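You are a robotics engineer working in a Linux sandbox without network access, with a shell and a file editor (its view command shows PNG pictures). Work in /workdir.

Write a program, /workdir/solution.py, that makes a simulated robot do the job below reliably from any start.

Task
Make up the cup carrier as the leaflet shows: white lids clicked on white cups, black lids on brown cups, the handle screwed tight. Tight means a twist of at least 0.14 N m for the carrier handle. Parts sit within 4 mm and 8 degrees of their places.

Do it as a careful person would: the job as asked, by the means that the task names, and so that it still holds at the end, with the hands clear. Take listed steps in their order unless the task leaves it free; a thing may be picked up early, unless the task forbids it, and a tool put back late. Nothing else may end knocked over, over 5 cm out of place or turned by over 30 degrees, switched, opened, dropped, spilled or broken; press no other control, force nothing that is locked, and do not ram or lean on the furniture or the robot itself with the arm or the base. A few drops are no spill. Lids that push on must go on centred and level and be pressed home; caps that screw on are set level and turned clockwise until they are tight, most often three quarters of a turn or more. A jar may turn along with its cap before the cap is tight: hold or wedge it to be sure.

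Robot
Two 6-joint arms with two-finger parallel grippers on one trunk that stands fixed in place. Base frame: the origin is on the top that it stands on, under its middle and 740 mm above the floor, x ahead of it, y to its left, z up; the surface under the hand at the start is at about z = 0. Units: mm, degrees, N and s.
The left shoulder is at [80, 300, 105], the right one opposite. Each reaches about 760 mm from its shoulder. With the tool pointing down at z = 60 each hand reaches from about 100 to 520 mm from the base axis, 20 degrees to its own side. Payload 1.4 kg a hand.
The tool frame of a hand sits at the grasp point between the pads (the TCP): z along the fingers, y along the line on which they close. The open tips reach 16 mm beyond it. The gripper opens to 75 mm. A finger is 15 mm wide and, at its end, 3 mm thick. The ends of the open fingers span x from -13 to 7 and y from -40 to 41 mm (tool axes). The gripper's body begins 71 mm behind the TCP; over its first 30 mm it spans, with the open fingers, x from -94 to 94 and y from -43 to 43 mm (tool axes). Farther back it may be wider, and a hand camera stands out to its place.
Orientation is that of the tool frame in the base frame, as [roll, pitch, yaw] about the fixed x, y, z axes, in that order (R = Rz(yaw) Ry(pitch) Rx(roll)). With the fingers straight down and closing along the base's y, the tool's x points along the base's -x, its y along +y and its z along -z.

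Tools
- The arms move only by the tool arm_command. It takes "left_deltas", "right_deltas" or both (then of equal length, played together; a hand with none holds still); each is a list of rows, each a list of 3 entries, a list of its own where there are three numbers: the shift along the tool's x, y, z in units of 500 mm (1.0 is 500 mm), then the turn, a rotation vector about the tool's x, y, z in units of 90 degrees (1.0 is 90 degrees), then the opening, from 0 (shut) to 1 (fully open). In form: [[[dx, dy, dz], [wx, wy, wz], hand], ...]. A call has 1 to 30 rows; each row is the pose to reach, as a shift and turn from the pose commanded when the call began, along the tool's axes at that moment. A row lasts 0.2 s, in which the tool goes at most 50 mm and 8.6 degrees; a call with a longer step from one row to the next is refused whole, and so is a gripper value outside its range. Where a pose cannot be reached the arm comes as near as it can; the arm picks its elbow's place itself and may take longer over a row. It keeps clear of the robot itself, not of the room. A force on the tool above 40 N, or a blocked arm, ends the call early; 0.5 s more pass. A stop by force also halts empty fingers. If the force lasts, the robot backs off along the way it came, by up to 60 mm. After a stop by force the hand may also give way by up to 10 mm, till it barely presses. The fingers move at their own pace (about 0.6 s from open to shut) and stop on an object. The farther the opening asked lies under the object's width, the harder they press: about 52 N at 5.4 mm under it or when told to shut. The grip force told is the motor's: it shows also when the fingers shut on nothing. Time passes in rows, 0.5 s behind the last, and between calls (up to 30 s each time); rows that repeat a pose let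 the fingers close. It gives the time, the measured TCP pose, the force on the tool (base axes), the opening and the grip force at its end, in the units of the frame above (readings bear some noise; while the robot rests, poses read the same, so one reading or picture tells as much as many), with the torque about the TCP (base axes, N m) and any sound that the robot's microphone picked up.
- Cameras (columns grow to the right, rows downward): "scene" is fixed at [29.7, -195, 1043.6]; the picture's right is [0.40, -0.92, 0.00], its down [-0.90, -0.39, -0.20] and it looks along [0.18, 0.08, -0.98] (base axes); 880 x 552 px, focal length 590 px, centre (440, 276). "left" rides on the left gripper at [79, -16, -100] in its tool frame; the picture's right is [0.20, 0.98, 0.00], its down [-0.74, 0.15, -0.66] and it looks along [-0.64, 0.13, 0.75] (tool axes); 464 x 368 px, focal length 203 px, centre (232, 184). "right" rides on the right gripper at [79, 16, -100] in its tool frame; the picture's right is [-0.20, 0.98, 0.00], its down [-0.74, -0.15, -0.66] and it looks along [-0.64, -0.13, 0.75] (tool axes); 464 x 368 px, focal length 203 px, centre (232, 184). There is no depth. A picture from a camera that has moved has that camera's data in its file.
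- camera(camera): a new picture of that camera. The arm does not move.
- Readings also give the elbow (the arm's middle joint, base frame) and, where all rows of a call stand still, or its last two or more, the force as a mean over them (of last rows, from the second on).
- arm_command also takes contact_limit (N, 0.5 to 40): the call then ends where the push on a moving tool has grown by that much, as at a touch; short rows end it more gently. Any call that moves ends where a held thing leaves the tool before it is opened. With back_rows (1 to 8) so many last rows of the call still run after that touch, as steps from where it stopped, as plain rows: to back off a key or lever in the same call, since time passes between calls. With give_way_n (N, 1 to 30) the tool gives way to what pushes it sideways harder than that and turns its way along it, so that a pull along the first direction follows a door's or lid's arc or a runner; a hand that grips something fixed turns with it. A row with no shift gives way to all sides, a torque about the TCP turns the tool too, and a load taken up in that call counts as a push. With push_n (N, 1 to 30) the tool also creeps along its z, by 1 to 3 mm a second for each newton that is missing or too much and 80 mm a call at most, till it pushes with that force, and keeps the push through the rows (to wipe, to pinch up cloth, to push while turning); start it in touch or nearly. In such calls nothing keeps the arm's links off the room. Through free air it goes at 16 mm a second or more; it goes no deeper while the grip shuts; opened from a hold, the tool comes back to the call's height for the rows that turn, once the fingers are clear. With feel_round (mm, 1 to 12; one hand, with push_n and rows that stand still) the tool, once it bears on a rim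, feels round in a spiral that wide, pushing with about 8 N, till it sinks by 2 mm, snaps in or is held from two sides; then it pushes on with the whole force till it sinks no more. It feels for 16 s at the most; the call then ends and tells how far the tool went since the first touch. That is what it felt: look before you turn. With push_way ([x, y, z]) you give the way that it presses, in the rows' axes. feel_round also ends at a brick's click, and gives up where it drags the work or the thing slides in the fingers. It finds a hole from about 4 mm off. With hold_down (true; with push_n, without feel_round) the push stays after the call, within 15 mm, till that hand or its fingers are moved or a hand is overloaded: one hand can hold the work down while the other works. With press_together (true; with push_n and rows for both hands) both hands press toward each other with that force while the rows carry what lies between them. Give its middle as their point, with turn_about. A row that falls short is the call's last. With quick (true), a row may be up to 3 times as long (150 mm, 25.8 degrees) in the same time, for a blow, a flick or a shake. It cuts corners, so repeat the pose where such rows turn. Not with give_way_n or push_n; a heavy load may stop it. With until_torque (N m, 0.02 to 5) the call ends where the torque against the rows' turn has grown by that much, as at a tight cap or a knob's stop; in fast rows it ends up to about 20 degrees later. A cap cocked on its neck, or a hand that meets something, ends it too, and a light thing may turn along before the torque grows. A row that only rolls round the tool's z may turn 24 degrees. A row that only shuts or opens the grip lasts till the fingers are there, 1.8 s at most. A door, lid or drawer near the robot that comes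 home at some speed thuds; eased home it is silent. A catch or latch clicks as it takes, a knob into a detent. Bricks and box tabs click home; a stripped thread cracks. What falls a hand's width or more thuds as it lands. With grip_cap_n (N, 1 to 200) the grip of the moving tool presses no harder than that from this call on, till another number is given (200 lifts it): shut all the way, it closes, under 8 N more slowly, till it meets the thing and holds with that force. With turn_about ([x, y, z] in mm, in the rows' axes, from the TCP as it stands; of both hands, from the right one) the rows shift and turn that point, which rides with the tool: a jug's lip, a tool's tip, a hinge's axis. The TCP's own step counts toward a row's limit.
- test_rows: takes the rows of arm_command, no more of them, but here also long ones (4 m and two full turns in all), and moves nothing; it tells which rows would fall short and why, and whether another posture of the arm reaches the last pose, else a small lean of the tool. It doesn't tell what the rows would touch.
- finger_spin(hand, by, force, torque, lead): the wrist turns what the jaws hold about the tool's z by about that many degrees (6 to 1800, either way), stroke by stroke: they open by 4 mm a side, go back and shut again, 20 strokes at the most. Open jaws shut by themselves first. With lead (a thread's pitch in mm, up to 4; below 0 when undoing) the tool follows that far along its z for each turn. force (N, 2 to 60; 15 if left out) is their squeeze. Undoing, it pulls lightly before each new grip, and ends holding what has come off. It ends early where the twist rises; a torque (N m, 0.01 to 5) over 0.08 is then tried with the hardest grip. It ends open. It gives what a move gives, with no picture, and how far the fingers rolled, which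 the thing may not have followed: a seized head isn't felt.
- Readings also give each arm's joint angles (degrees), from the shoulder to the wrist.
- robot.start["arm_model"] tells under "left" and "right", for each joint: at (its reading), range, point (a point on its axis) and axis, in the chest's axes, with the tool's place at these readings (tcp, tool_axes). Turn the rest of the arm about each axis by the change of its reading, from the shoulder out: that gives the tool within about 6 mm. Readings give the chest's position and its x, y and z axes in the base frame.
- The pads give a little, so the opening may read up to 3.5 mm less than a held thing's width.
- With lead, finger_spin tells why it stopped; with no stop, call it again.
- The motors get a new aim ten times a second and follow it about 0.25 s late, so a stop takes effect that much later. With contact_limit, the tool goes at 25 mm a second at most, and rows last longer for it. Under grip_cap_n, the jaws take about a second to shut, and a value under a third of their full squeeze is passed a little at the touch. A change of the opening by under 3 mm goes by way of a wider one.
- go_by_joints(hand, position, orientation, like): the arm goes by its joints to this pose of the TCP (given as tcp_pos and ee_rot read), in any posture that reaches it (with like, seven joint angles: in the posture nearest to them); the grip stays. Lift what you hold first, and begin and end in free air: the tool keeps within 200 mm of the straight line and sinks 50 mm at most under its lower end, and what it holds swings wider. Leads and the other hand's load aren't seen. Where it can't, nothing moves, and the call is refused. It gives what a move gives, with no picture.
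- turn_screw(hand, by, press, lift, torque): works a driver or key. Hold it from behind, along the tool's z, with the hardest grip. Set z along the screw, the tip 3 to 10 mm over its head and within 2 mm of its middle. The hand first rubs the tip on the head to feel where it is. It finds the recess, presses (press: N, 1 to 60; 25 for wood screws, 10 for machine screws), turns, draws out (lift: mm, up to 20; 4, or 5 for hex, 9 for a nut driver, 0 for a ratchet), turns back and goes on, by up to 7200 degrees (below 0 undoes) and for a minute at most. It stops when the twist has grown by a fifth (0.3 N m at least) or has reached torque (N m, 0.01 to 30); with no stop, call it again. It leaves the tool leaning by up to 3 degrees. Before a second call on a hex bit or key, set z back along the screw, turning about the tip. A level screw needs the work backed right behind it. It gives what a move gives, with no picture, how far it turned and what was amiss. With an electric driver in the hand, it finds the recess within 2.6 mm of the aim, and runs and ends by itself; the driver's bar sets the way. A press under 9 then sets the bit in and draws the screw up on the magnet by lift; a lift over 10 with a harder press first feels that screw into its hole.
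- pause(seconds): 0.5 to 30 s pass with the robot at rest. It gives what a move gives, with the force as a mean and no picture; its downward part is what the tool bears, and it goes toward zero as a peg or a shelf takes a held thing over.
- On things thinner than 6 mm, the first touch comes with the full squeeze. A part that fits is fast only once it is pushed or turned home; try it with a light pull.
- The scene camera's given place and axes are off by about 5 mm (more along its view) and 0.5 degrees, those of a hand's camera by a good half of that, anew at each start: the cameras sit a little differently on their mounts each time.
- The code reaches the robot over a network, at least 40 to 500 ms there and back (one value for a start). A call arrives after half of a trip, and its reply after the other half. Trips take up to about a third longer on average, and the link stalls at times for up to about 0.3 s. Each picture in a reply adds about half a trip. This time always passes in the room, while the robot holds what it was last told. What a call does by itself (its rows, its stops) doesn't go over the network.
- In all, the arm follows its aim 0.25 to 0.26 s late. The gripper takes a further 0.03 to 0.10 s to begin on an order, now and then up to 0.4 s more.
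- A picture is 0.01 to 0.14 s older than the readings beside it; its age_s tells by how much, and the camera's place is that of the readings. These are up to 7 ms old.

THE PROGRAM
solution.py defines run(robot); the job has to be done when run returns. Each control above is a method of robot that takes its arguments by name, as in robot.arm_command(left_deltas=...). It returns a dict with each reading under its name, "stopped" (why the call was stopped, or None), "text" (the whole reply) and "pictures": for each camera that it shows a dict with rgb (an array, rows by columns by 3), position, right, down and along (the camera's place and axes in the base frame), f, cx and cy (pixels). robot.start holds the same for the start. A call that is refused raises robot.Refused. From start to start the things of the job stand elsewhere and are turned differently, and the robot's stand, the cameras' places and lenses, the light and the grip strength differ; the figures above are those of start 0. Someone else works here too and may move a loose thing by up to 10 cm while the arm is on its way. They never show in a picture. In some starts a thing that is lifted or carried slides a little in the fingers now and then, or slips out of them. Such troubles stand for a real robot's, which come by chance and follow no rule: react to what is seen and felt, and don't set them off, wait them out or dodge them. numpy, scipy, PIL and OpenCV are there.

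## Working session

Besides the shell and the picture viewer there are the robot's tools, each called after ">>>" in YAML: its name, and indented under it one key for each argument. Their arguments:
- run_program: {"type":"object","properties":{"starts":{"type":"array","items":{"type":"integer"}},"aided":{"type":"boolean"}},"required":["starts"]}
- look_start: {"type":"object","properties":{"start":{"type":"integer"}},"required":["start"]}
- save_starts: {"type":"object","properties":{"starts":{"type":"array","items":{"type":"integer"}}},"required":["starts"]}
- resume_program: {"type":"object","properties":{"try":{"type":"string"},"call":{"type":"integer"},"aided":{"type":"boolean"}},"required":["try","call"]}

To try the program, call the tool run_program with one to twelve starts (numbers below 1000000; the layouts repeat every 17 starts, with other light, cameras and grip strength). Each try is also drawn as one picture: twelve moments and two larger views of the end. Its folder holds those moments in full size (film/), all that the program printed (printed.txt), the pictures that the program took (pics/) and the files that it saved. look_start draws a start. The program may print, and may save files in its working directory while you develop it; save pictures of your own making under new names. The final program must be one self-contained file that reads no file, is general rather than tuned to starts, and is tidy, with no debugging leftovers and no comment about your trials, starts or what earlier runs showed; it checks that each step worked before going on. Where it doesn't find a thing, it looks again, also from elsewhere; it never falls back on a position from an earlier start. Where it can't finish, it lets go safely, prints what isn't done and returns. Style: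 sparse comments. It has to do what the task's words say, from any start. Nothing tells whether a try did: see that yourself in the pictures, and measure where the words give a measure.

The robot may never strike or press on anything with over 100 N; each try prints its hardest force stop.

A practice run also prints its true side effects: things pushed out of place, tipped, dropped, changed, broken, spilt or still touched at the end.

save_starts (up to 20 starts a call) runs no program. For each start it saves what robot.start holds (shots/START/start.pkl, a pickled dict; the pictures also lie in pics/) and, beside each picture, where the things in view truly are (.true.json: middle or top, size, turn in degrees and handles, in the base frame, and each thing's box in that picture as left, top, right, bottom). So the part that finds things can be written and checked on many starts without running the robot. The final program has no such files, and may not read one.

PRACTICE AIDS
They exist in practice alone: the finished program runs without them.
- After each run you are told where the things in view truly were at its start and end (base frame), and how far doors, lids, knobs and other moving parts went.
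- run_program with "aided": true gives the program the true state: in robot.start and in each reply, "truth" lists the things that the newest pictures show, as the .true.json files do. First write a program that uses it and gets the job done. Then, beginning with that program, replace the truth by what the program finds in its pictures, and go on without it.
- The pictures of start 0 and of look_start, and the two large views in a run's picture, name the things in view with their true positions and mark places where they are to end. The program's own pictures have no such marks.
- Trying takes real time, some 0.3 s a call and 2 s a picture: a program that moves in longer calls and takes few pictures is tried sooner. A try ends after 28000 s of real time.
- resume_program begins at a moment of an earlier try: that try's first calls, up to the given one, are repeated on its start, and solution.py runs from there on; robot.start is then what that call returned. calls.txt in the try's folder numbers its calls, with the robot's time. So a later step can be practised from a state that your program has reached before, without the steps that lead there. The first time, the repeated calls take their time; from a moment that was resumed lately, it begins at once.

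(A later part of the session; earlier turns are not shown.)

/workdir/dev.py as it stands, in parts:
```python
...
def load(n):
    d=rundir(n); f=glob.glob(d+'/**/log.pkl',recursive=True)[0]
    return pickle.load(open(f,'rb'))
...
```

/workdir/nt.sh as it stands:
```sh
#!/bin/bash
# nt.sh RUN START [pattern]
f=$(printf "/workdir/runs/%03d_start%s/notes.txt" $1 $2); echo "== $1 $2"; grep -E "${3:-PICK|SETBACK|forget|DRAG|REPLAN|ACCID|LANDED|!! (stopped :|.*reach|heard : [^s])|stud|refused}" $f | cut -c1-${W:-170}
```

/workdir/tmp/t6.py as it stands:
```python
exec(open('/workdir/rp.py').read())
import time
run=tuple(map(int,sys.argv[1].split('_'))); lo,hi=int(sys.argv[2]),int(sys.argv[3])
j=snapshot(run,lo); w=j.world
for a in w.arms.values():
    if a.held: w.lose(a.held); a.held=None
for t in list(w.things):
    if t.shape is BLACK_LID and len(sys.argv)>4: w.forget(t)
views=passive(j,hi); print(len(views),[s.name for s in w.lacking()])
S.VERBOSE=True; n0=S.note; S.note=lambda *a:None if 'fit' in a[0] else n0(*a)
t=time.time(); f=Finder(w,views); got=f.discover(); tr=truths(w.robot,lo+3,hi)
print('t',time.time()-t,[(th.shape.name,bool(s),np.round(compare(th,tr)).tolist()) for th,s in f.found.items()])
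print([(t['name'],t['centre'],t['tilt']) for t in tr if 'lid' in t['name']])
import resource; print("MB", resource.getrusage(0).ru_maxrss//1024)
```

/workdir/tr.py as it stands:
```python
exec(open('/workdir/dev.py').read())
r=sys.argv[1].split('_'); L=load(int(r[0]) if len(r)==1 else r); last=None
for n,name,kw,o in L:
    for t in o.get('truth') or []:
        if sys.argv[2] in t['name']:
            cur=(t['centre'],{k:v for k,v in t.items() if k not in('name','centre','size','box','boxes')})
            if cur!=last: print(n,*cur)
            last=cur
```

```bash
cd /workdir; W=220 ./nt.sh 30 109 "PICK|SETBACK|DRAG|REPLAN|stud|stroke|!! (stopped|.*reach)"; for s in 102 103 104 105 106 108; do W=200 ./nt.sh 30 $s "SETBACK|DRAG|REPLAN"; done
```

```text
== 30 109
[34] PICK left cup white [164.7 166.4   0.1] 0.09 w 54.0 lean 10.08 -6.32
[46] SETBACK a carrier is not where it was [('carrier', 'missed', -3)]
[65] PICK left cup white [164.6 166.6   0.2] 0.08 w 54.0 lean 10.08 -6.32
[98] PICK left cup white [708.8 264.7   0.1] 0.05 w 54.0 lean 55.04 -15.46
[128] PICK left cup tan [385.1 398.1  -0.1] 0.17 w 54.0 lean 14.96 -7.87
[157] PICK left cup tan [543.1 249.4  -0.2] 0.09 w 54.0 lean 20.04 -8.62
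[272] PICK left lid white [  66.7 -134.    -0.1] 0.02 w 60 lean 20.01 -11.35
[384] PICK left lid white [ 43.3 132.2  -0. ] 0.03 w 60 lean 10.01 -17.11
[389]   !! left hand out of reach, approached as far as the arm can : row 1 (row 1: the arm would meet the robot's body; short by 5.0 mm and 0.0 degrees)
[389] SETBACK the left arm stopped: out of reach []
[520] PICK left lid white [ 43.2 132.3   0. ] 0.03 w 60 lean 9.99 -22.42
[525]   !! left hand out of reach, approached as far as the arm can : row 4 (row 4: the arm would meet the robot's body; short by 4.0 mm and 0.0 degrees)
[525] SETBACK the left arm stopped: out of reach []
[596] PICK left lid white [ 43.3 132.4   0. ] 0.05 w 60 lean 24.99 -13.06
[605]   !! left hand out of reach, approached as far as the arm can : row 2 (row 2: the arm would meet the robot's body; short by 6.0 mm and 1.0 degrees)
[605] SETBACK the left arm stopped: out of reach []
[678] PICK left lid white [ 43.3 132.4  -0. ] 0.06 w 60 lean 20.06 -14.62
[705] PICK left lid black [ 246.1 -105.6   -0. ] 0.02 w 60 lean 19.99 -8.99
[738] PICK left lid black [256.8  32.4  -0.2] 0.07 w 60 lean 9.94 -8.34
[774] PICK left handle brown [155.3 -22.6   0.1] 0.1 w 56 lean 30.09 -8.79
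[804]   on stud [-0.1 -0.2  0.4] 0.14 [0.6 0.1 0.1]
[813]   stroke 86.67 -0.07 [ 20  20  10 -10  30  30  10] [-1.1 -0.9  1.7] [-1.   1.3 40.8]
[833]   stroke 100.0 -0.01 [50 50 60 40 30 60 30 20] [-0.8 -0.1  6.8] [-1.2  0.8 40.5]
[851]   stroke 93.33 -0.02 [20 20 80 20 60 30 20  0] [ 0.4 -0.2  8.5] [-1.3  0.2 40. ]
[874]   stroke 173.33 0.01 [70 60 10 10 40 50 40 40] [ 2.6  0.4 10.8] [-0.1  1.3 40.1]
[899]   stroke 93.33 -0.01 [40 50 60 40 50 30  0 20] [-0.2 -1.6  9.4] [-1.5 -0.7 39. ]
[919]   stroke 93.33 -0.02 [ 20  70   0  40  20  50 -10  10] [-1.7 -0.5  9.7] [-0.9  0.  39.1]
[946]   stroke 153.33 0.01 [70 20 40 90 30 60 40 40] [-0.1  0.9 10.3] [ 0.1  1.5 38.9]
[966]   stroke 113.33 0.03 [40 50 20 20 40 80 10 60] [ 1.5 -0.3 11.1] [-0.6  2.7 38.2]
[1000]   stroke 160.0 0.1 [ 90  20  30  50  30  30  90 120] [0.6 0.2 9.7] [-0.9  1.1 38.2]
[1034]   stroke 18 0.22 [ 90 120 130 190 170 200 260 250] [-0.1 -0.1 13.9] [-0.4  0.6 37.8]
== 30 102
[177] SETBACK a lid is not where it was []
[209] SETBACK the right arm stopped: stopped in row 20 (right hand): the held thing left the tool; the commanded pose is now the measured one []
== 30 103
[194] SETBACK a lid is not where it was []
== 30 104
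[44] SETBACK a cup is not where it was []
== 30 105
[99] SETBACK a cup is not where it was []
[286] DRAG lid [ 678.8 -570.9   -0.1] [-69.3  40.    0. ] 31 61 45
== 30 106
[237] SETBACK a lid is not where it was []
[286] DRAG lid [ 752.1 -460.4   -0. ] [-77.3  20.7   0. ] 31 64 75
== 30 108
[172] SETBACK a lid is not where it was []
```

```bash
cd /workdir; cat src/f_arm.py
```

```text
# ---------------------------------------------------------------- moving

TABLE = "table"
OPEN = 75.0
BACKLASH = np.array([0.16, 0, 0, 0, 0.04, 0.04])
STIFFNESS = np.array([80.0, 80.0, 80.0, 10.0, 10.0, 10.0])


class Setback(Exception):
    """A step did not work out; the job takes stock and tries again."""


class Stuck(Setback):
    """There seems to be no way on."""


def line(a, b, step=2.5):
    return np.linspace(a, b, 2 + int(np.abs(b - a).max() / step))


def rows_reached(text, count):
    short = re.search(r"(?:fall short|out of reach)\D*row (\d+)", text)
    return int(short[1]) - 1 if short else count


class Arm:
    def __init__(self, world, side):
        self.world, self.side = world, side
        self.chain = Chain(side, world.robot.start["arm_model"][side])
        world.belief.add(self.chain, self.chain.spread)
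        self.q = self.chain.angles(world.robot.start[side + "_joint angles"])
        self.play = np.zeros(6)
        self.read(world.robot.start)
        self.aim = self.q.copy()
        self.opening = min(self.gap, OPEN)
        self.friction = np.array([0.22, 0.5, 0.45, 0.35, 0.4, 0.4])
        self.sag = np.zeros(6)
        self.push = 0.0
        self.heard = ""
        self.held = self.hold = None
        self.barred = []
        self.calibrated = self.adrift = False

    @property
    def pose(self):
        return self.chain.tool(self.q + self.play)

    def sway(self):
        return [(self.chain.span, self.chain.sway(self.q + self.play, False))]

    def read(self, reply):
        R = Rotation.from_euler("xyz", reply[self.side + "_ee_rot"], degrees=True).as_matrix()
        q = self.chain.angles(reply[self.side + "_joint angles"])
        finer = self.chain.solve(pose(R, reply[self.side + "_tcp_pos"]), False)
        q = finer if np.abs(finer - q).max() < 0.5 else q
        keep = np.exp(-np.abs(q - self.q).max() / 15)
        self.world.belief.loosen(self.chain, self.chain.slop * np.sqrt(1 - keep ** 2), keep)
        self.play = np.clip(self.play - (q - self.q), -BACKLASH, BACKLASH)
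        self.q, self.reply = q, reply
        self.gap = reply[self.side + "_opening"]
        self.force = np.array(reply.get(self.side + "_mean force", reply[self.side + "_force"]))
        self.torque = np.array(reply[self.side + "_torque"])

    def rows(self, aims):
        steps = inv(self.chain.tool(self.aim, False)) @ self.chain.tool(aims, False)
        return {self.side + "_deltas": [[(D[:3, 3] / 500).round(7).tolist(), (turn_of(D) / 90).round(7).tolist(),
                                         float(self.opening / OPEN)] for D in steps]}

    def ask(self, aims):
        """What the robot has to say against these aims."""
        try:
            return self.world.robot.test_rows(**self.rows(aims))["text"]
        except self.world.robot.Refused:
            return ""

    def allowed(self, tool):
        """Whether the robot will go to a pose that is close to its own body."""
        hand = apply(tool, [0 * UP, -TOOL])
        if min(norm((hand - t.at)[:, :2]).min() for t in self.world.fixed if t.shape in (MAST, ARM_FOOT)) > 240:
            return True
        return "no clear posture" not in self.ask(np.linspace(self.aim, self.chain.solve(shifted(tool, -6 * UP)), 8))

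    def send(self, aims, **options):
        """Plays joint aims as rows; returns why the robot stopped early, if it did."""
        for first in range(0, len(aims), 28):
            some = np.array(aims[first:first + 28], float)
            reply = self.world.robot.arm_command(**self.rows(some), **options)
            self.read(reply)
            self.heard += str(reply.get("heard") or "")
            extra(reply); keep('stiff', aim=some[-1], q=self.q, f=self.force, t=self.torque, sag=self.sag, fr=self.friction)  # dev
            done = rows_reached(reply["text"], len(some))
            self.aim = np.vstack([self.aim, some])[done]
            if reply["stopped"]:
                self.aim, self.push, self.adrift = self.q + self.sag, 0.0, True
                return reply["stopped"]
            if done < len(some):
                self.barred.append(self.q + np.clip(some[-1] - self.aim, -4, 4))
                self.adrift = True
                return "out of reach"
        return None

    def give(self, q, push):
        """How far the soft joints must be overdriven for the tool to push straight down."""
        frames = self.chain.frames(q)
        at = frames[-1][..., :3, 3]
        torques = [(F[..., :3, "xyz".index(a)] * np.cross(UP, at - F[..., :3, 3])).sum(-1) * push / 1000
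                   for F, a in zip(frames, JOINT_AXES)]
        return np.degrees(np.stack(torques, -1) / STIFFNESS)

    def in_range(self, aims):
        return np.clip(aims, self.chain.low - [0, 0, 4, 0, 0, 0] + 0.1, self.chain.high - 0.1)

    def follow(self, path, speed=28.0, free=True, push=0.0, **options):
        """Goes along joint postures, easing in and out and leading each joint by its friction."""
        path = np.vstack([line(a, b, 1.0) for a, b in zip([self.q, *path], path)])
        T = self.chain.tool(path, False)
        turn = np.degrees(norm(np.diff(T[:, :3, :3], axis=0).reshape(-1, 9)) / np.sqrt(2))
        run = np.r_[0, np.cumsum(np.maximum(norm(np.diff(T[:, :3, 3], axis=0)), 6 * turn) + 1e-6)]
        t = np.linspace(0, 1, 3 + int(1.3 * run[-1] / speed))
        at = run[-1] * (0.2 * t + 0.8 * (3 * t ** 2 - 2 * t ** 3))
        qs = np.array([np.interp(at, run, joint) for joint in path.T]).T
        lead = np.clip(np.diff(qs, axis=0) / 0.03, -1, 1)
        aims = qs[1:] + self.sag + lead * self.friction + self.give(qs[1:], self.push + t[1:] * (push - self.push))
        self.push = push
        aims = self.in_range(aims)
        stopped = self.send(np.vstack([line(self.aim, aims[0])[1:-1], aims, aims[-1], aims[-1]]), **options)
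        if stopped and free:
            raise Setback(f"the {self.side} arm stopped: {stopped}")
        if free:
            miss = np.clip(path[-1] - self.q, -1, 1)
            self.sag = np.clip(self.sag + 0.35 * miss, -2, 2)
            self.friction = np.clip(self.friction + 0.15 * miss * lead[-1], 0.05, 1.5)
        return stopped

    def straight(self, goal, start=None):
        """Postures along the straight way to a tool pose."""
        start = self.pose if start is None else start
        count = 2 + int(max(norm(goal[:3, 3] - start[:3, 3]) / 8, norm(turn_of(inv(start) @ goal)) / 4))
        return self.chain.solve(np.array([blend(start, goal, t) for t in np.linspace(0, 1, count)[1:]]))

    def glide(self, goal, speed=12.0, **options):
        path = self.straight(goal)
        if self.chain.slack(path).min() < -2:
            raise Setback(f"the {self.side} arm cannot reach that far")
        return self.follow(path - np.clip(self.play - (path - self.q), -BACKLASH, BACKLASH), speed, **options)

    def ease(self):
        self.follow([self.q], free=False)

    def rise(self, height):
        """Goes straight up as far as the wrist allows, and the rest of the way from the shoulder."""
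        if not self.held and abs(self.pose[2, 1]) > 0.4:
            # The lower finger would hook what lies between the two.
            self.glide(self.pose @ pose(p=-32 * UP))
        path = np.vstack([self.q, self.straight(shifted(self.pose, height * UP))])
        count = np.argmin(np.r_[True, self.chain.slack(path[1:]) > 0.5, False])
        rest = height * (len(path) - count) / (len(path) - 1) / norm(self.pose[:2, 3] - self.chain.foot[:2])
        self.follow([*path[1:count], path[count - 1] - [0, np.degrees(rest), 0, 0, 0, 0]], 12)

    def off(self, goal, point):
        return apply(goal, point) - apply(self.pose, point)

    def settle(self, goal, point=(0, 0, 10), within=0.8):
        sag, before = self.sag, None
        for attempt in range(6):
            miss = self.off(goal, point)
            note("   settle", attempt, miss) if attempt > 1 and norm(miss) > 1.5 else None  # dev
            if norm(miss) < within and norm(turn_of(inv(goal) @ self.pose)) < 1.2:
                return
            if attempt > 1 and norm(miss) > 5.5 and norm(miss - before) < 3:
                self.sag = sag
                raise Setback(f"something is in the {self.side} hand's way")
            before = miss
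            self.glide(goal)

    def grip(self, opening, force=200):
        self.opening = float(np.clip(opening, 0, OPEN))
        self.send([self.aim] * 2, grip_cap_n=force)
        for _ in range(4):
            before = self.gap
            if abs(self.gap - self.opening) < 1:
                return
            self.send([self.aim] * 2)
            if abs(self.gap - before) < 0.5:
                return

    def twist(self, count):
        """The torque about the vertical, as the mean of so many readings."""
        readings = [self.torque[2]]
        while len(readings) < count:
            self.send([self.aim])
            readings.append(self.torque[2])
        return np.mean(readings)

    def feels(self, width):
        return max(width - 12, 4) < self.gap < width + 5

    def balls(self, q, gap):
        """Balls that cover the fingers, the rest of the hand, the links, and what is held."""
        frames = self.chain.frames(q)
        camera = CAMERA_BALLS * [1, self.chain.signs[0], 1, 1]
        links = np.concatenate([moved(frames[k], balls) for k, balls in LINK_BALLS.items()], -2)
        load = np.zeros((0, 4))
        if self.held:
            points = apply(self.held.state, self.held.shape.body)
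            load = np.c_[points, np.ones(len(points))]
        return (moved(frames[-1], np.vstack(both_fingers(FINGER_BALLS, gap))),
                moved(frames[-1], np.vstack([PALM_BALLS, camera])), links, moved(frames[-1], load))

    def clearance(self, qs, gap=None, touching=()):
        """The least room around the arm at each posture; fingers and load need none from what is `touching`."""
        fingers, hand, links, load = self.balls(np.atleast_2d(qs), self.gap if gap is None else gap)
        balls = np.concatenate([hand + [0, 0, 0, 3], links[:, :-2] + [0, 0, 0, 6], fingers, load], 1)
        body = balls.shape[1] - fingers.shape[1] - load.shape[1]
        room = balls[..., 2] - balls[..., 3]
        room[:, body:body + fingers.shape[1]] -= self.world.unknown_height()
        if TABLE in touching:
            room[:, body:] += 60 * (room[:, body:] > -0.3)
            room[:, body + fingers.shape[1]:] = 60
        if self.held:
            room[:, -1] = np.minimum(room[:, -1], self.world.inside_table(load[:, -1, :2]) / 3)
        room = np.minimum(room, 60)
        for thing in self.world.things + self.world.fixed:
            if thing is self.held:
                continue
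            some = balls[:, :body + fingers.shape[1]] if thing in touching else balls
            p = apply(inv(thing.pose), some[..., :3])
            for solid in thing.shape.solids:
                near = np.nonzero(norm(p - solid.middle) - some[..., 3] < solid.radius + 60)
                apart = solid.distance(p[near]) - some[..., 3][near] - 6 * (thing.shape in (LEAFLET, WALL, MAST))
                room[near] = np.minimum(room[near], apart + 60 * ((thing in touching) & (near[1] >= body) & (apart > -2)))
        other = next(arm for arm in self.world.arms.values() if arm is not self)
        theirs = np.vstack(other.balls(other.q, other.gap)[1:3])[None] + [0, 0, 0, 25]
        wrist = len(LINK_BALLS[3])
        pairs = ((balls[:, :body + 40:2], theirs), (np.concatenate([hand[:, -4:], fingers[:, ::5]], 1), links[:, wrist:]))
        gaps = [(norm(a[:, :, None, :3] - b[:, None, :, :3]) - a[:, :, None, 3] - b[:, None, :, 3]).min((1, 2))
                for a, b in pairs]
        gaps += [3 * norm((np.atleast_2d(qs) - q) * [1, 1, 1, 1, 1, 0.3]) - 20 for q in self.barred]
        return np.min([room.min(1), *gaps], axis=0)

    def rate(self, tools, gap, touching=(), lift=0.0):
        """How easily the arm takes each tool pose and those above it; minus infinity if it can't."""
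        slack, room = np.full((2, len(tools)), 99.0)
        for height in dict.fromkeys((lift, lift / 2, 0.0)):
            q = self.chain.solve(shifted(tools, height * UP))
            slack = np.minimum(slack, self.chain.slack(q) + 2 * (height > 0))
            fit = (slack > 3) & (room > 3)
            if fit.any():
                room[fit] = np.minimum(room[fit], self.clearance(q[fit], gap, touching))
        score = -40 / np.maximum(slack, 1) - 60 / np.maximum(room, 1) - (q[:, 4] / 40) ** 2 - (q[:, 5] / 70) ** 2
        return np.where((slack > 3) & (room > 3), score, -np.inf)

    def farthest(self, tools, touching, push):
        """The index of the last of these poses to which the arm can go, one after the other, while pushing."""
        count = np.argmin(np.r_[True, np.isfinite(self.rate(tools[1:], OPEN, touching)), False])
        path = self.chain.solve(tools[:count])
        reached = rows_reached(self.ask(self.in_range(path + self.give(path, push))), count)
        self.barred += list(path[reached:])
        return max(reached - 1, 0)

    def choose(self, tools, scores):
        """The index of the best of these poses that the robot allows; those that it doesn't are struck off."""
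        while np.isfinite(scores.max()) and not self.allowed(tools[scores.argmax()]):
            scores[scores.argmax()] = -np.inf
        return scores.argmax()

    def route(self, goal):
        """Postures by which to reach another one through free air, or None."""
        ends = np.array([self.q, goal])
        ends_room, ends_at = self.clearance(ends), self.chain.tool(ends)[:, :3, 3]
        rng = np.random.default_rng(0)

        def clear(a, b, margin):
            qs = line(a, b, 2.0)
            away = norm(self.chain.tool(qs)[:, None, :3, 3] - ends_at)
            return (self.clearance(qs) >= np.minimum(margin, (ends_room - 2 + 0.15 * away).min(1))).all()

        def raised(q, by, scatter=0.0):
            q = q + by * np.array([0, -1, -0.15, 0.4, 0, 0]) + scatter * rng.normal(size=6) * [1, 0.6, 0.8, 1, 1, 2]
            return np.clip(q, self.chain.low + 2, self.chain.high - 2)

        for margin in (28, 16, 8):
            options = [[]] + [[raised(q, by) for q in ends] for by in (6, 12, 20, 30, 45)]
            options += [[raised(q, rng.uniform(5, 45), 12) for q in ends] for _ in range(40)]
            for vias in options:
                path = [self.q, *vias, goal]
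                if all(clear(a, b, margin) for a, b in zip(path, path[1:])):
                    return path[1:]
        return None

    def travel(self, goal):
        path = self.route(goal)
        if path is None:
            raise Setback(f"the {self.side} arm finds no free way")
        for q in path:
            self.anchor()
            self.follow([q])

    def anchor(self):
        """After a stop the robot's own aim is unknown; a move to a stated pose makes it known again."""
        if self.adrift and self.clearance(self.q)[0] > 15 and self.chain.slack(self.q) > 1:
            T = self.chain.tool(self.q, False)
            try:
                reply = self.world.robot.go_by_joints(
                    hand=self.side, position=T[:3, 3].tolist(), like=self.reply[self.side + "_joint angles"],
                    orientation=Rotation.from_matrix(T[:3, :3]).as_euler("xyz", degrees=True).tolist())
            except self.world.robot.Refused:
                note("anchor refused")  # dev
                return
            self.aim, self.adrift = self.q, False
            self.read(reply)
```

```bash
cd /workdir; cat cl.py; python3 - <<'E'
import pickle
L=pickle.load(open('/workdir/runs/030_start109/log.pkl','rb'))
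import collections
for n,name,kw,o in L:
    if name=='test_rows' and (365<n<390 or 505<n<526 or 585<n<606 or 670<n<680):
        print(n,o['text'][:420].replace('\n',' | '))
    elif name=='arm_command' and n in (385,386,387,388,389,525,605,680,681,682,683,684,685,686,687):
        print(n,o['left_tcp_pos'],o['left_ee_rot'],o['left_joint angles'],o['stopped'])
E
cat src/g_plan.py
```

```text
exec(open('/workdir/dev.py').read())
r=sys.argv[1].split('_'); L=load(int(r[0]) if len(r)==1 else r); lo,hi=int(sys.argv[2]),int(sys.argv[3])
for n,name,kw,o in L:
    if name in('arm_command','go_by_joints','pause') and lo<=n<=hi:
        s='left' if 'left_deltas' in kw or kw.get('hand')=='left' else 'right'
        d=kw.get(s+'_deltas',[[0,0,0]])
        print(n,s[0],name[:3],len(d),round(d[-1][2]*75,1),{k:v for k,v in kw.items() if 'deltas' not in k} if name=='arm_command' else '',o['t'],o[s+'_tcp_pos'],'gap',o[s+'_opening'],o[s+'_grasp_force'],'F',o.get(s+'_mean force',o[s+'_force']),o[s+'_torque'][2],o.get('heard') or '',(o['stopped'] or '')[:60])
366 left hand would fall short: row 8 (row 8: the arm would meet the robot's body; short by 30.0 mm and 12.0 degrees; no clear posture reaches the last pose from here; it does with the tool turned by [25.0, -2.0, -16.0] degrees about the base axes)
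367 left hand would fall short: row 7, 8 (row 7: the arm would meet the robot's body; short by 6.0 mm and 1.0 degrees; no clear posture reaches the last pose from here; it does with the tool turned by [25.0, 13.0, 11.0] degrees about the base axes)
368 left hand would fall short: row 8 (row 8: the arm would meet the robot's body; short by 19.0 mm and 3.0 degrees; no clear posture reaches the last pose from here; it does with the tool turned by [13.0, 7.0, -3.0] degrees about the base axes)
369 left hand would fall short: row 8 (row 8: the arm would meet the robot's body; short by 34.0 mm and 7.0 degrees; no clear posture reaches the last pose from here; it does with the tool turned by [22.0, 19.0, -6.0] degrees about the base axes)
370 every row is in reach
371 left hand would fall short: row 6, 7, 8 (row 6: the arm would meet the robot's body; short by 48.0 mm and 5.0 degrees; no clear posture reaches the last pose from here; it does with the tool turned by [27.0, 13.0, 1.0] degrees about the base axes)
372 left hand would fall short: row 8 (row 8: the arm would meet the robot's body; short by 24.0 mm and 6.0 degrees; no clear posture reaches the last pose from here)
373 left hand would fall short: row 7, 8 (row 7: the arm would meet the robot's body; short by 3.0 mm and 1.0 degrees; no clear posture reaches the last pose from here; it does with the tool turned by [27.0, -5.0, -13.0] degrees about the base axes)
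374 left hand would fall short: row 7, 8 (row 7: the arm would meet the robot's body; short by 3.0 mm and 1.0 degrees; no clear posture reaches the last pose from here)
375 left hand would fall short: row 7, 8 (row 7: the arm would meet the robot's body; short by 6.0 mm and 2.0 degrees; no clear posture reaches the last pose from here)
376 left hand would fall short: row 8 (row 8: the arm would meet the robot's body; short by 43.0 mm and 15.0 degrees; no clear posture reaches the last pose from here; it does with the tool turned by [23.0, 5.0, -18.0] degrees about the base axes)
377 left hand would fall short: row 7, 8 (row 7: the arm would meet the robot's body; short by 9.0 mm and 2.0 degrees; no clear posture reaches the last pose from here)
378 left hand would fall short: row 5, 6, 7, 8 (row 5: the arm would meet the robot's body; short by 20.0 mm and 2.0 degrees; no clear posture reaches the last pose from here; it does with the tool turned by [27.0, 13.0, 1.0] degrees about the base axes)
379 left hand would fall short: row 8 (row 8: the arm would meet the robot's body; short by 27.0 mm and 9.0 degrees; no clear posture reaches the last pose from here)
380 left hand would fall short: row 7, 8 (row 7: the arm would meet the robot's body; short by 11.0 mm and 3.0 degrees; no clear posture reaches the last pose from here; it does with the tool turned by [19.0, -23.0, -1.0] degrees about the base axes)
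381 left hand would fall short: row 7, 8 (row 7: the arm would meet the robot's body; short by 6.0 mm and 2.0 degrees; no clear posture reaches the last pose from here)
382 left hand would fall short: row 7, 8 (row 7: the arm would meet the robot's body; short by 9.0 mm and 3.0 degrees; no clear posture reaches the last pose from here)
383 left hand would fall short: row 7, 8 (row 7: the arm would meet the robot's body; short by 12.0 mm and 4.0 degrees; no clear posture reaches the last pose from here)
384 left hand would fall short: row 8 (row 8: the arm would meet the robot's body; short by 44.0 mm and 15.0 degrees; no clear posture reaches the last pose from here)
385 [327.1, 278.9, 134.4] [178.7, 21.8, 132.5] [1.9, -9.3, 0.0, 110.7, 62.1, 75.6, -43.2] None
386 [43.1, 149.1, 91.4] [-177.5, -9.2, 144.6] [76.5, -15.9, 0.0, 128.0, 73.1, 82.1, 41.0] None
387 [42.7, 146.1, 71.3] [179.4, -12.9, 144.9] [76.8, -9.3, 0.0, 129.0, 70.4, 82.0, 41.0] None
389 [42.5, 146.1, 71.2] [179.4, -12.9, 144.9] [76.9, -9.3, 0.0, 129.0, 70.4, 81.9, 41.0] None
506 left hand would fall short: row 8 (row 8: the arm would meet the robot's body; short by 24.0 mm and 12.0 degrees; no clear posture reaches the last pose from here)
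507 left hand would fall short: row 7, 8 (row 7: the arm would meet the robot's body; short by 5.0 mm and 2.0 degrees; no clear posture reaches the last pose from here)
508 left hand would fall short: row 8 (row 8: the arm would meet the robot's body; short by 17.0 mm and 10.0 degrees; no clear posture reaches the last pose from here; it does with the tool turned by [13.0, -2.0, -7.0] degrees about the base axes)
509 left hand would fall short: row 5, 6, 7, 8 (row 5: the arm would meet the robot's body; short by 32.0 mm and 14.0 degrees; no clear posture reaches the last pose from here; it does with the tool turned by [13.0, -2.0, 6.0] degrees about the base axes)
510 left hand would fall short: row 7, 8 (row 7: the arm would meet the robot's body; short by 5.0 mm and 3.0 degrees; no clear posture reaches the last pose from here; it does with the tool turned by [26.0, 3.0, -14.0] degrees about the base axes)
511 left hand would fall short: row 5, 6, 7, 8 (row 5: the arm would meet the robot's body; short by 24.0 mm and 9.0 degrees; another posture of the arm reaches the last pose)
512 left hand would fall short: row 8 (row 8: the arm would meet the robot's body; short by 25.0 mm and 8.0 degrees; no clear posture reaches the last pose from here)
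513 left hand would fall short: row 8 (row 8: the arm would meet the robot's body; short by 25.0 mm and 11.0 degrees; no clear posture reaches the last pose from here)
514 left hand would fall short: row 7, 8 (row 7: the arm would meet the robot's body; short by 7.0 mm and 2.0 degrees; no clear posture reaches the last pose from here)
515 left hand would fall short: row 6, 7, 8 (row 6: the arm would meet the robot's body; short by 25.0 mm and 5.0 degrees; no clear posture reaches the last pose from here; it does with the tool turned by [28.0, 11.0, 1.0] degrees about the base axes)
516 left hand would fall short: row 7, 8 (row 7: the arm would meet the robot's body; short by 11.0 mm and 4.0 degrees; no clear posture reaches the last pose from here)
517 left hand would fall short: row 8 (row 8: the arm would meet the robot's body; short by 22.0 mm and 13.0 degrees; no clear posture reaches the last pose from here)
518 left hand would fall short: row 8 (row 8: the arm would meet the robot's body; short by 14.0 mm and 9.0 degrees; no clear posture reaches the last pose from here; it does with the tool turned by [10.0, 9.0, -6.0] degrees about the base axes)
519 left hand would fall short: row 4, 5, 6, 7, 8 (row 4: the arm would meet the robot's body; short by 6.0 mm and 3.0 degrees; no clear posture reaches the last pose from here; it does with the tool turned by [13.0, -2.0, 8.0] degrees about the base axes)
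520 left hand would fall short: row 5, 6, 7, 8 (row 5: the arm would meet the robot's body; short by 29.0 mm and 11.0 degrees; another posture of the arm reaches the last pose)
525 [42.6, 148.4, 29.8] [179.4, 7.7, 126.1] [92.1, -21.8, 0.0, 143.1, 53.0, 95.2, 38.0] None
586 left hand would fall short: row 7, 8 (row 7: the arm would meet the robot's body; short by 12.0 mm and 8.0 degrees; no clear posture reaches the last pose from here)
587 left hand would fall short: row 8 (row 8: the arm would meet the robot's body; short by 23.0 mm and 6.0 degrees; no clear posture reaches the last pose from here)
588 every row is in reach
589 left hand would fall short: row 8 (row 8: the arm would meet the robot's body; short by 8.0 mm and 1.0 degrees; no clear posture reaches the last pose from here; it does with the tool turned by [14.0, 5.0, 0.0] degrees about the base axes)
590 left hand would fall short: row 8 (row 8: the arm would meet the robot's body; short by 24.0 mm and 6.0 degrees; no clear posture reaches the last pose from here; it does with the tool turned by [17.0, -24.0, -1.0] degrees about the base axes)
591 left hand would fall short: row 8 (row 8: the arm would meet the robot's body; short by 24.0 mm and 7.0 degrees; no clear posture reaches the last pose from here)
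592 left hand would fall short: row 8 (row 8: the arm would meet the robot's body; short by 18.0 mm and 4.0 degrees; no clear posture reaches the last pose from here; it does with the tool turned by [24.0, 17.0, 1.0] degrees about the base axes)
593 left hand would fall short: row 8 (row 8: the arm would meet the robot's body; short by 30.0 mm and 10.0 degrees; no clear posture reaches the last pose from here)
594 left hand would fall short: row 8 (row 8: the arm would meet the robot's body; short by 30.0 mm and 12.0 degrees; no clear posture reaches the last pose from here; it does with the tool turned by [25.0, 3.0, -16.0] degrees about the base axes)
595 left hand would fall short: row 8 (row 8: the arm would meet the robot's body; short by 26.0 mm and 10.0 degrees; no clear posture reaches the last pose from here)
596 left hand would fall short: row 8 (row 8: the arm would meet the robot's body; short by 20.0 mm and 9.0 degrees; no clear posture reaches the last pose from here; it does with the tool turned by [13.0, -2.0, -8.0] degrees about the base axes)
605 [45.0, 151.5, 19.9] [178.9, 22.5, 110.3] [101.5, -37.1, 0.0, 153.5, 44.8, 102.6, 29.9] None
671 left hand would fall short: row 8 (row 8: the arm would meet the robot's body; short by 24.0 mm and 7.0 degrees; no clear posture reaches the last pose from here)
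672 left hand would fall short: row 8 (row 8: the arm would meet the robot's body; short by 31.0 mm and 10.0 degrees; no clear posture reaches the last pose from here)
673 left hand would fall short: row 8 (row 8: the arm would meet the robot's body; short by 22.0 mm and 5.0 degrees; no clear posture reaches the last pose from here; it does with the tool turned by [27.0, -3.0, -13.0] degrees about the base axes)
674 left hand would fall short: row 8 (row 8: the arm would meet the robot's body; short by 26.0 mm and 10.0 degrees; no clear posture reaches the last pose from here)
675 left hand would fall short: row 7, 8 (row 7: the arm would meet the robot's body; short by 4.0 mm and 1.0 degrees; no clear posture reaches the last pose from here; it does with the tool turned by [23.0, 6.0, -18.0] degrees about the base axes)
676 left hand would fall short: row 8 (row 8: the arm would meet the robot's body; short by 23.0 mm and 11.0 degrees; no clear posture reaches the last pose from here)
677 left hand would fall short: row 8 (row 8: the arm would meet the robot's body; short by 27.0 mm and 12.0 degrees; no clear posture reaches the last pose from here; it does with the tool turned by [17.0, -21.0, -13.0] degrees about the base axes)
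678 left hand would fall short: row 6, 7, 8 (row 6: the arm would meet the robot's body; short by 24.0 mm and 3.0 degrees; no clear posture reaches the last pose from here; it does with the tool turned by [12.0, -6.0, 6.0] degrees about the base axes)
681 [46.0, 148.0, 45.8] [-178.0, 19.3, 44.3] [90.1, -31.5, 0.0, 144.5, 54.7, 74.9, -44.3] None
683 [44.3, 147.9, 23.8] [-177.6, 19.6, 44.3] [90.3, -30.0, 0.0, 149.0, 48.7, 74.5, -44.1] None
685 [45.7, 147.5, 17.6] [-178.0, 19.4, 44.0] [90.2, -29.5, 0.0, 150.2, 46.9, 74.8, -44.5] None
686 [44.4, 148.0, 17.6] [-178.0, 19.7, 44.0] [90.4, -30.0, 0.0, 150.5, 46.9, 74.6, -44.3] None
687 [43.4, 147.3, 17.5] [-177.9, 20.1, 44.1] [90.4, -29.9, 0.0, 150.5, 46.6, 74.3, -44.1] None


# ---------------------------------------------------------------- choosing grasps

HOVER = 50.0
SPINS = pose(rot("z", np.arange(0.0, 360, 15)))
CUP_FORCE = 3
BAR_PAD = np.array([-1.0, 0, 4])


def leaning(azimuth, lean, pad, at):
    """Tool poses that close level, lean towards an azimuth and have a point of the pads at a place."""
    R = rot("z", azimuth) @ rot("y", 180 - np.asarray(lean))
    return pose(R, at - R @ pad)


def over(tool, floor=1.2, gap=0.0):
    """A tool pose, raised as far as its fingertips need to stay over a floor."""
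    return shifted(tool, max(0, floor - apply(tool, np.vstack(both_fingers(FINGER_TIP, gap)))[:, 2].min()) * UP)


class Grip:
    """A way to hold a thing: the tool's pose in its frame, which may be spun about its axis."""

    def __init__(self, tool, width, force, cost=0.0, spins=True, spare=24):
        self.tool, self.width, self.force, self.cost, self.spins = tool, width, force, cost, spins
        self.opening = min(width + spare, OPEN)


def grips(shape, start):
    for lean in range(-90, 91, 5):
        cost = abs(lean - 10) / 10
        if shape is CUP:
            yield Grip(leaning(0, lean, (-1, 0, 2), 55.5 * UP), CUP_WIDTH, CUP_FORCE, cost)
        elif shape is HANDLE:
            yield Grip(leaning(0, lean, BAR_PAD, HANDLE.middle), 20, 200, cost)
            yield Grip(leaning(90, lean, (0, 0, 10.5), HANDLE.middle), 56, 200, cost + 2)
        elif abs(lean) < 50 or 0.1 < start[2, 2] < 0.9:
            yield Grip(over(leaning(0, lean, (0, 0, 13), 4 * UP)), 60, 20, cost)
            if start[2, 3] > 20:
                yield Grip(over(leaning(0, lean, (0, 0, 13), 11 * UP), 8), 51, 12, cost + 4, spare=15)
    # Further ways to hold what has fallen over, so as to shift or turn it: spots on its round parts.
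    spots = {CUP: [(55.5 * UP, 2, CUP_WIDTH), (14 * UP, 2, 43)],
             HANDLE: [(z * UP, 2, 10) for z in (60, 76, 44, 24)] + [((x, 0, BAR_HEIGHT), 0, 20) for x in (-19, 19)]}
    for rank, (spot, axis, width) in enumerate(spots.get(shape, [(3 * UP, 2, 60)]) if start[2, 2] < 0.7 else ()):
        for lean, turn in itertools.product(range(-45, 56, 10), range(0, 360, 15 if start[2, 2] < -0.9 else 180)):
            pad = (-1, 0, 5) if shape is CUP else (0, 0, 12)
            tool = over(leaning(heading(start[:, axis]) + turn, lean, pad, apply(start, spot)))
            yield Grip(inv(start) @ tool, width, {CUP: CUP_FORCE, HANDLE: 200}.get(shape, 20),
                       9 + rank / 4 + abs(lean - 10) / 10, spins=False)


class Place:
    """Where a thing is to go: a spot on another thing, or a pose on the table."""

    def __init__(self, base, spot, lift=HOVER, turns=SPINS):
        self.base, self.spot, self.lift, self.turns = base, spot, lift, turns

    @property
    def at(self):
        return apply(self.base.pose, self.spot) if self.base else self.spot


def takes(arm, thing, start=None):
    """Each grip that an arm can get on a thing, the cheapest first, with its holds and how easy each is."""
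    if arm.held is thing and start is None:
        yield arm.hold, inv(thing.state)[None], np.zeros(1)
        return
    start = thing.pose if start is None else start
    spins = SPINS[::12]
    if thing.shape is not HANDLE:
        spins = pose(rot("z", heading(start[2]))) @ (SPINS if start[2, 2] > 0.75 else spins)
    for grip in sorted(grips(thing.shape, start), key=lambda g: g.cost):
        holds = spins @ grip.tool if grip.spins else grip.tool[None]
        ease = arm.rate(start @ holds, grip.opening, (thing, TABLE), HOVER)
        if np.isfinite(ease.max()):
            yield grip, holds, ease


class Plan:
    """The best way for an arm to take a thing to a place, if there is one."""

    def __init__(self, arm, thing, place, start=None, options=None):
        self.arm, self.thing, self.place, self.score = arm, thing, place, -np.inf
        goals = shifted(place.turns, place.at)
        for grip, holds, take in options or takes(arm, thing, start):
            if -grip.cost - 4 < self.score:
                break
            if take.max() - grip.cost <= self.score:
                continue
            gives = goals @ pose(rot("z", (thing.shape is not HANDLE) * (90 - heading(holds[0, :, 1])))) @ holds[0]
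            give = arm.rate(gives, min(grip.width + 14, OPEN), (thing, TABLE, place.base), place.lift)
            if thing.shape is HANDLE and place.base:
                give = np.minimum(give, np.roll(give, 2))
            if take.max() + give.max() - grip.cost <= self.score:
                continue
            i = take.argmax() if arm.held is thing or start is not None else arm.choose(thing.pose @ holds, take)
            j = arm.choose(gives, give)
            if take[i] + give[j] - grip.cost > self.score:
                self.score, self.grip = take[i] + give[j] - grip.cost, grip
                self.hold, self.goal, self.facing = holds[i], goals[j], gives[j]

    def __bool__(self):
        return bool(np.isfinite(self.score))

    def grasp(self, height):
        """The tool pose so far over the hold on the thing as it now lies."""
        return shifted(over(self.thing.pose @ self.hold, 0.6, self.grip.opening), height * UP)

    def tool(self, height):
        """The tool pose that has the thing, as it now lies in the hand, so far over its place."""
        held = self.thing.state
        tool = pose(aligning((self.facing @ held)[:3, 2], self.goal[:3, 2])) @ self.facing
        tool = shifted(tool, self.place.at + height * UP - (tool @ held)[:3, 3])
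        return over(tool, CARRIER_TOP + 5 if self.place.base else 0, self.arm.gap)


def best_of(plans):
    return max(plans, key=lambda plan: plan.score, default=None)
```

```bash
cd /workdir; python3 tmp/t6.py 29_9 281 342 2>&1 | cut -c1-200 | tail -50; python3 tr.py 29_9 "tasting cup" | tail -20 | cut -c1-200
```

```text
25 ['cup']
[0]    cand cup [ 520.2 -753.8   32. ] 0 True 1296 0.21
[0]    cand cup [  84.8 -447.5   32. ] 0 True 582 0.15
[0]    cand cup [ -46.8 -291.5   32. ] 0 True 348 0.32
[0]      -> [ 357.4 -185.8   38.5] 0 hhmhmmmmmmmmhhhhhhhhhhhmh 0.45 False
[0]    cand cup [ 369.4 -187.4   46.8] 66 False 5290 0.16
[0]      -> [ 360.5 -186.4   54.8] 68 sssmsmhhmmmmmmhhhhhhhhhhh 0.52 False
[0]    cand cup [ 365.4 -184.8   51. ] 159 False 5070 0.19
[0]      -> [ 358.5 -182.7   56.7] 153 ssmmhsmhmhssmhhhhhhhhhhhh 0.57 False
[0]    cand cup [ 514.4 -755.3   24.2] 84 False 2353 0.34
[0]      -> [ 517.3 -756.1   23.7] 84 sssssmhmhhhhhhhhhhhhhhhhh 0.63 False
[0]    cand cup [ 515.3 -755.2   24.4] 82 False 2328 0.33
[0]      -> [ 517.1 -756.4   23.8] 84 sssssmhmhhhhhhhhhhhhhhhhh 0.63 False
[0]    cand cup [ 517.6 -756.8   24.4] 82 True 2083 0.31
[0]      -> [ 518.6 -754.6   24.4] 82 sssssshmhhhhhhhhhhhhhhhhh 0.64 False
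[0]    cand cup [ 526.  -761.4   25. ] 180 True 1724 0.24
[0]    cand cup [ 524.9 -760.3   32. ] 0 True 1553 0.24
[0]    cand cup [  84.8 -444.    28.9] 75 False 843 0.22
[0]    cand cup [  84.2 -444.7   25. ] 80 False 833 0.22
[0]    cand cup [  84.4 -446.    24.4] 82 True 744 0.2
[0]    cand cup [  72.5 -444.    25. ] 180 True 648 0.16
[0]    cand cup [  73.4 -434.    32. ] 0 True 538 0.15
[0]    cand cup [ -56.  -298.7   26. ] 72 False 475 0.36
[0]      -> [ -56.  -298.7   26. ] 72 hhhhhhhhhhhhhhhhhhhhhhhhh 0.7 False
[0]    cand cup [ -58.3 -291.1   32. ] 0 True 345 0.37
[0]    cand cup [ -52.3 -298.8   24.4] 82 True 350 0.27
[0]    cand cup [ -57.6 -303.5   25. ] 180 True 173 0.18
t 10.592864036560059 []
[('sip lid', [481.0, -131.0, 9.0], 0), ('sip lid', [558.0, -223.0, 9.0], 0), ('sip lid', [396.0, -9.0, 9.0], 0), ('sip lid', [413.0, -482.0, 9.0], 0)]
MB 600
476 [288.0, -234.0, 35.0] {'yaw': -96.0, 'tilt': 0, 'foot_top_z': [6.0, 63.0]}
476 [286.0, -182.0, 66.0] {'yaw': -123.0, 'tilt': 100, 'foot_top_z': [30.0, 102.0]}
476 [322.0, -123.0, 35.0] {'yaw': -112.0, 'tilt': 0, 'foot_top_z': [6.0, 63.0]}
476 [354.0, -187.0, 55.0] {'yaw': 35.0, 'tilt': 97, 'foot_top_z': [19.0, 91.0]}
477 [288.0, -234.0, 35.0] {'yaw': -96.0, 'tilt': 0, 'foot_top_z': [6.0, 63.0]}
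477 [286.0, -182.0, 66.0] {'yaw': -123.0, 'tilt': 100, 'foot_top_z': [30.0, 102.0]}
477 [322.0, -123.0, 35.0] {'yaw': -112.0, 'tilt': 0, 'foot_top_z': [6.0, 63.0]}
477 [354.0, -187.0, 55.0] {'yaw': 35.0, 'tilt': 97, 'foot_top_z': [19.0, 91.0]}
478 [288.0, -234.0, 35.0] {'yaw': -96.0, 'tilt': 0, 'foot_top_z': [6.0, 63.0]}
478 [286.0, -182.0, 66.0] {'yaw': -123.0, 'tilt': 100, 'foot_top_z': [30.0, 102.0]}
478 [322.0, -123.0, 35.0] {'yaw': -112.0, 'tilt': 0, 'foot_top_z': [6.0, 63.0]}
478 [354.0, -187.0, 55.0] {'yaw': 35.0, 'tilt': 97, 'foot_top_z': [19.0, 91.0]}
479 [288.0, -234.0, 35.0] {'yaw': -96.0, 'tilt': 0, 'foot_top_z': [6.0, 63.0]}
479 [286.0, -182.0, 66.0] {'yaw': -123.0, 'tilt': 100, 'foot_top_z': [30.0, 102.0]}
479 [322.0, -123.0, 35.0] {'yaw': -112.0, 'tilt': 0, 'foot_top_z': [6.0, 63.0]}
479 [354.0, -187.0, 55.0] {'yaw': 35.0, 'tilt': 97, 'foot_top_z': [19.0, 91.0]}
480 [288.0, -234.0, 35.0] {'yaw': -96.0, 'tilt': 0, 'foot_top_z': [6.0, 63.0]}
480 [286.0, -182.0, 66.0] {'yaw': -123.0, 'tilt': 100, 'foot_top_z': [30.0, 102.0]}
480 [322.0, -123.0, 35.0] {'yaw': -112.0, 'tilt': 0, 'foot_top_z': [6.0, 63.0]}
480 [354.0, -187.0, 55.0] {'yaw': 35.0, 'tilt': 97, 'foot_top_z': [19.0, 91.0]}
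```

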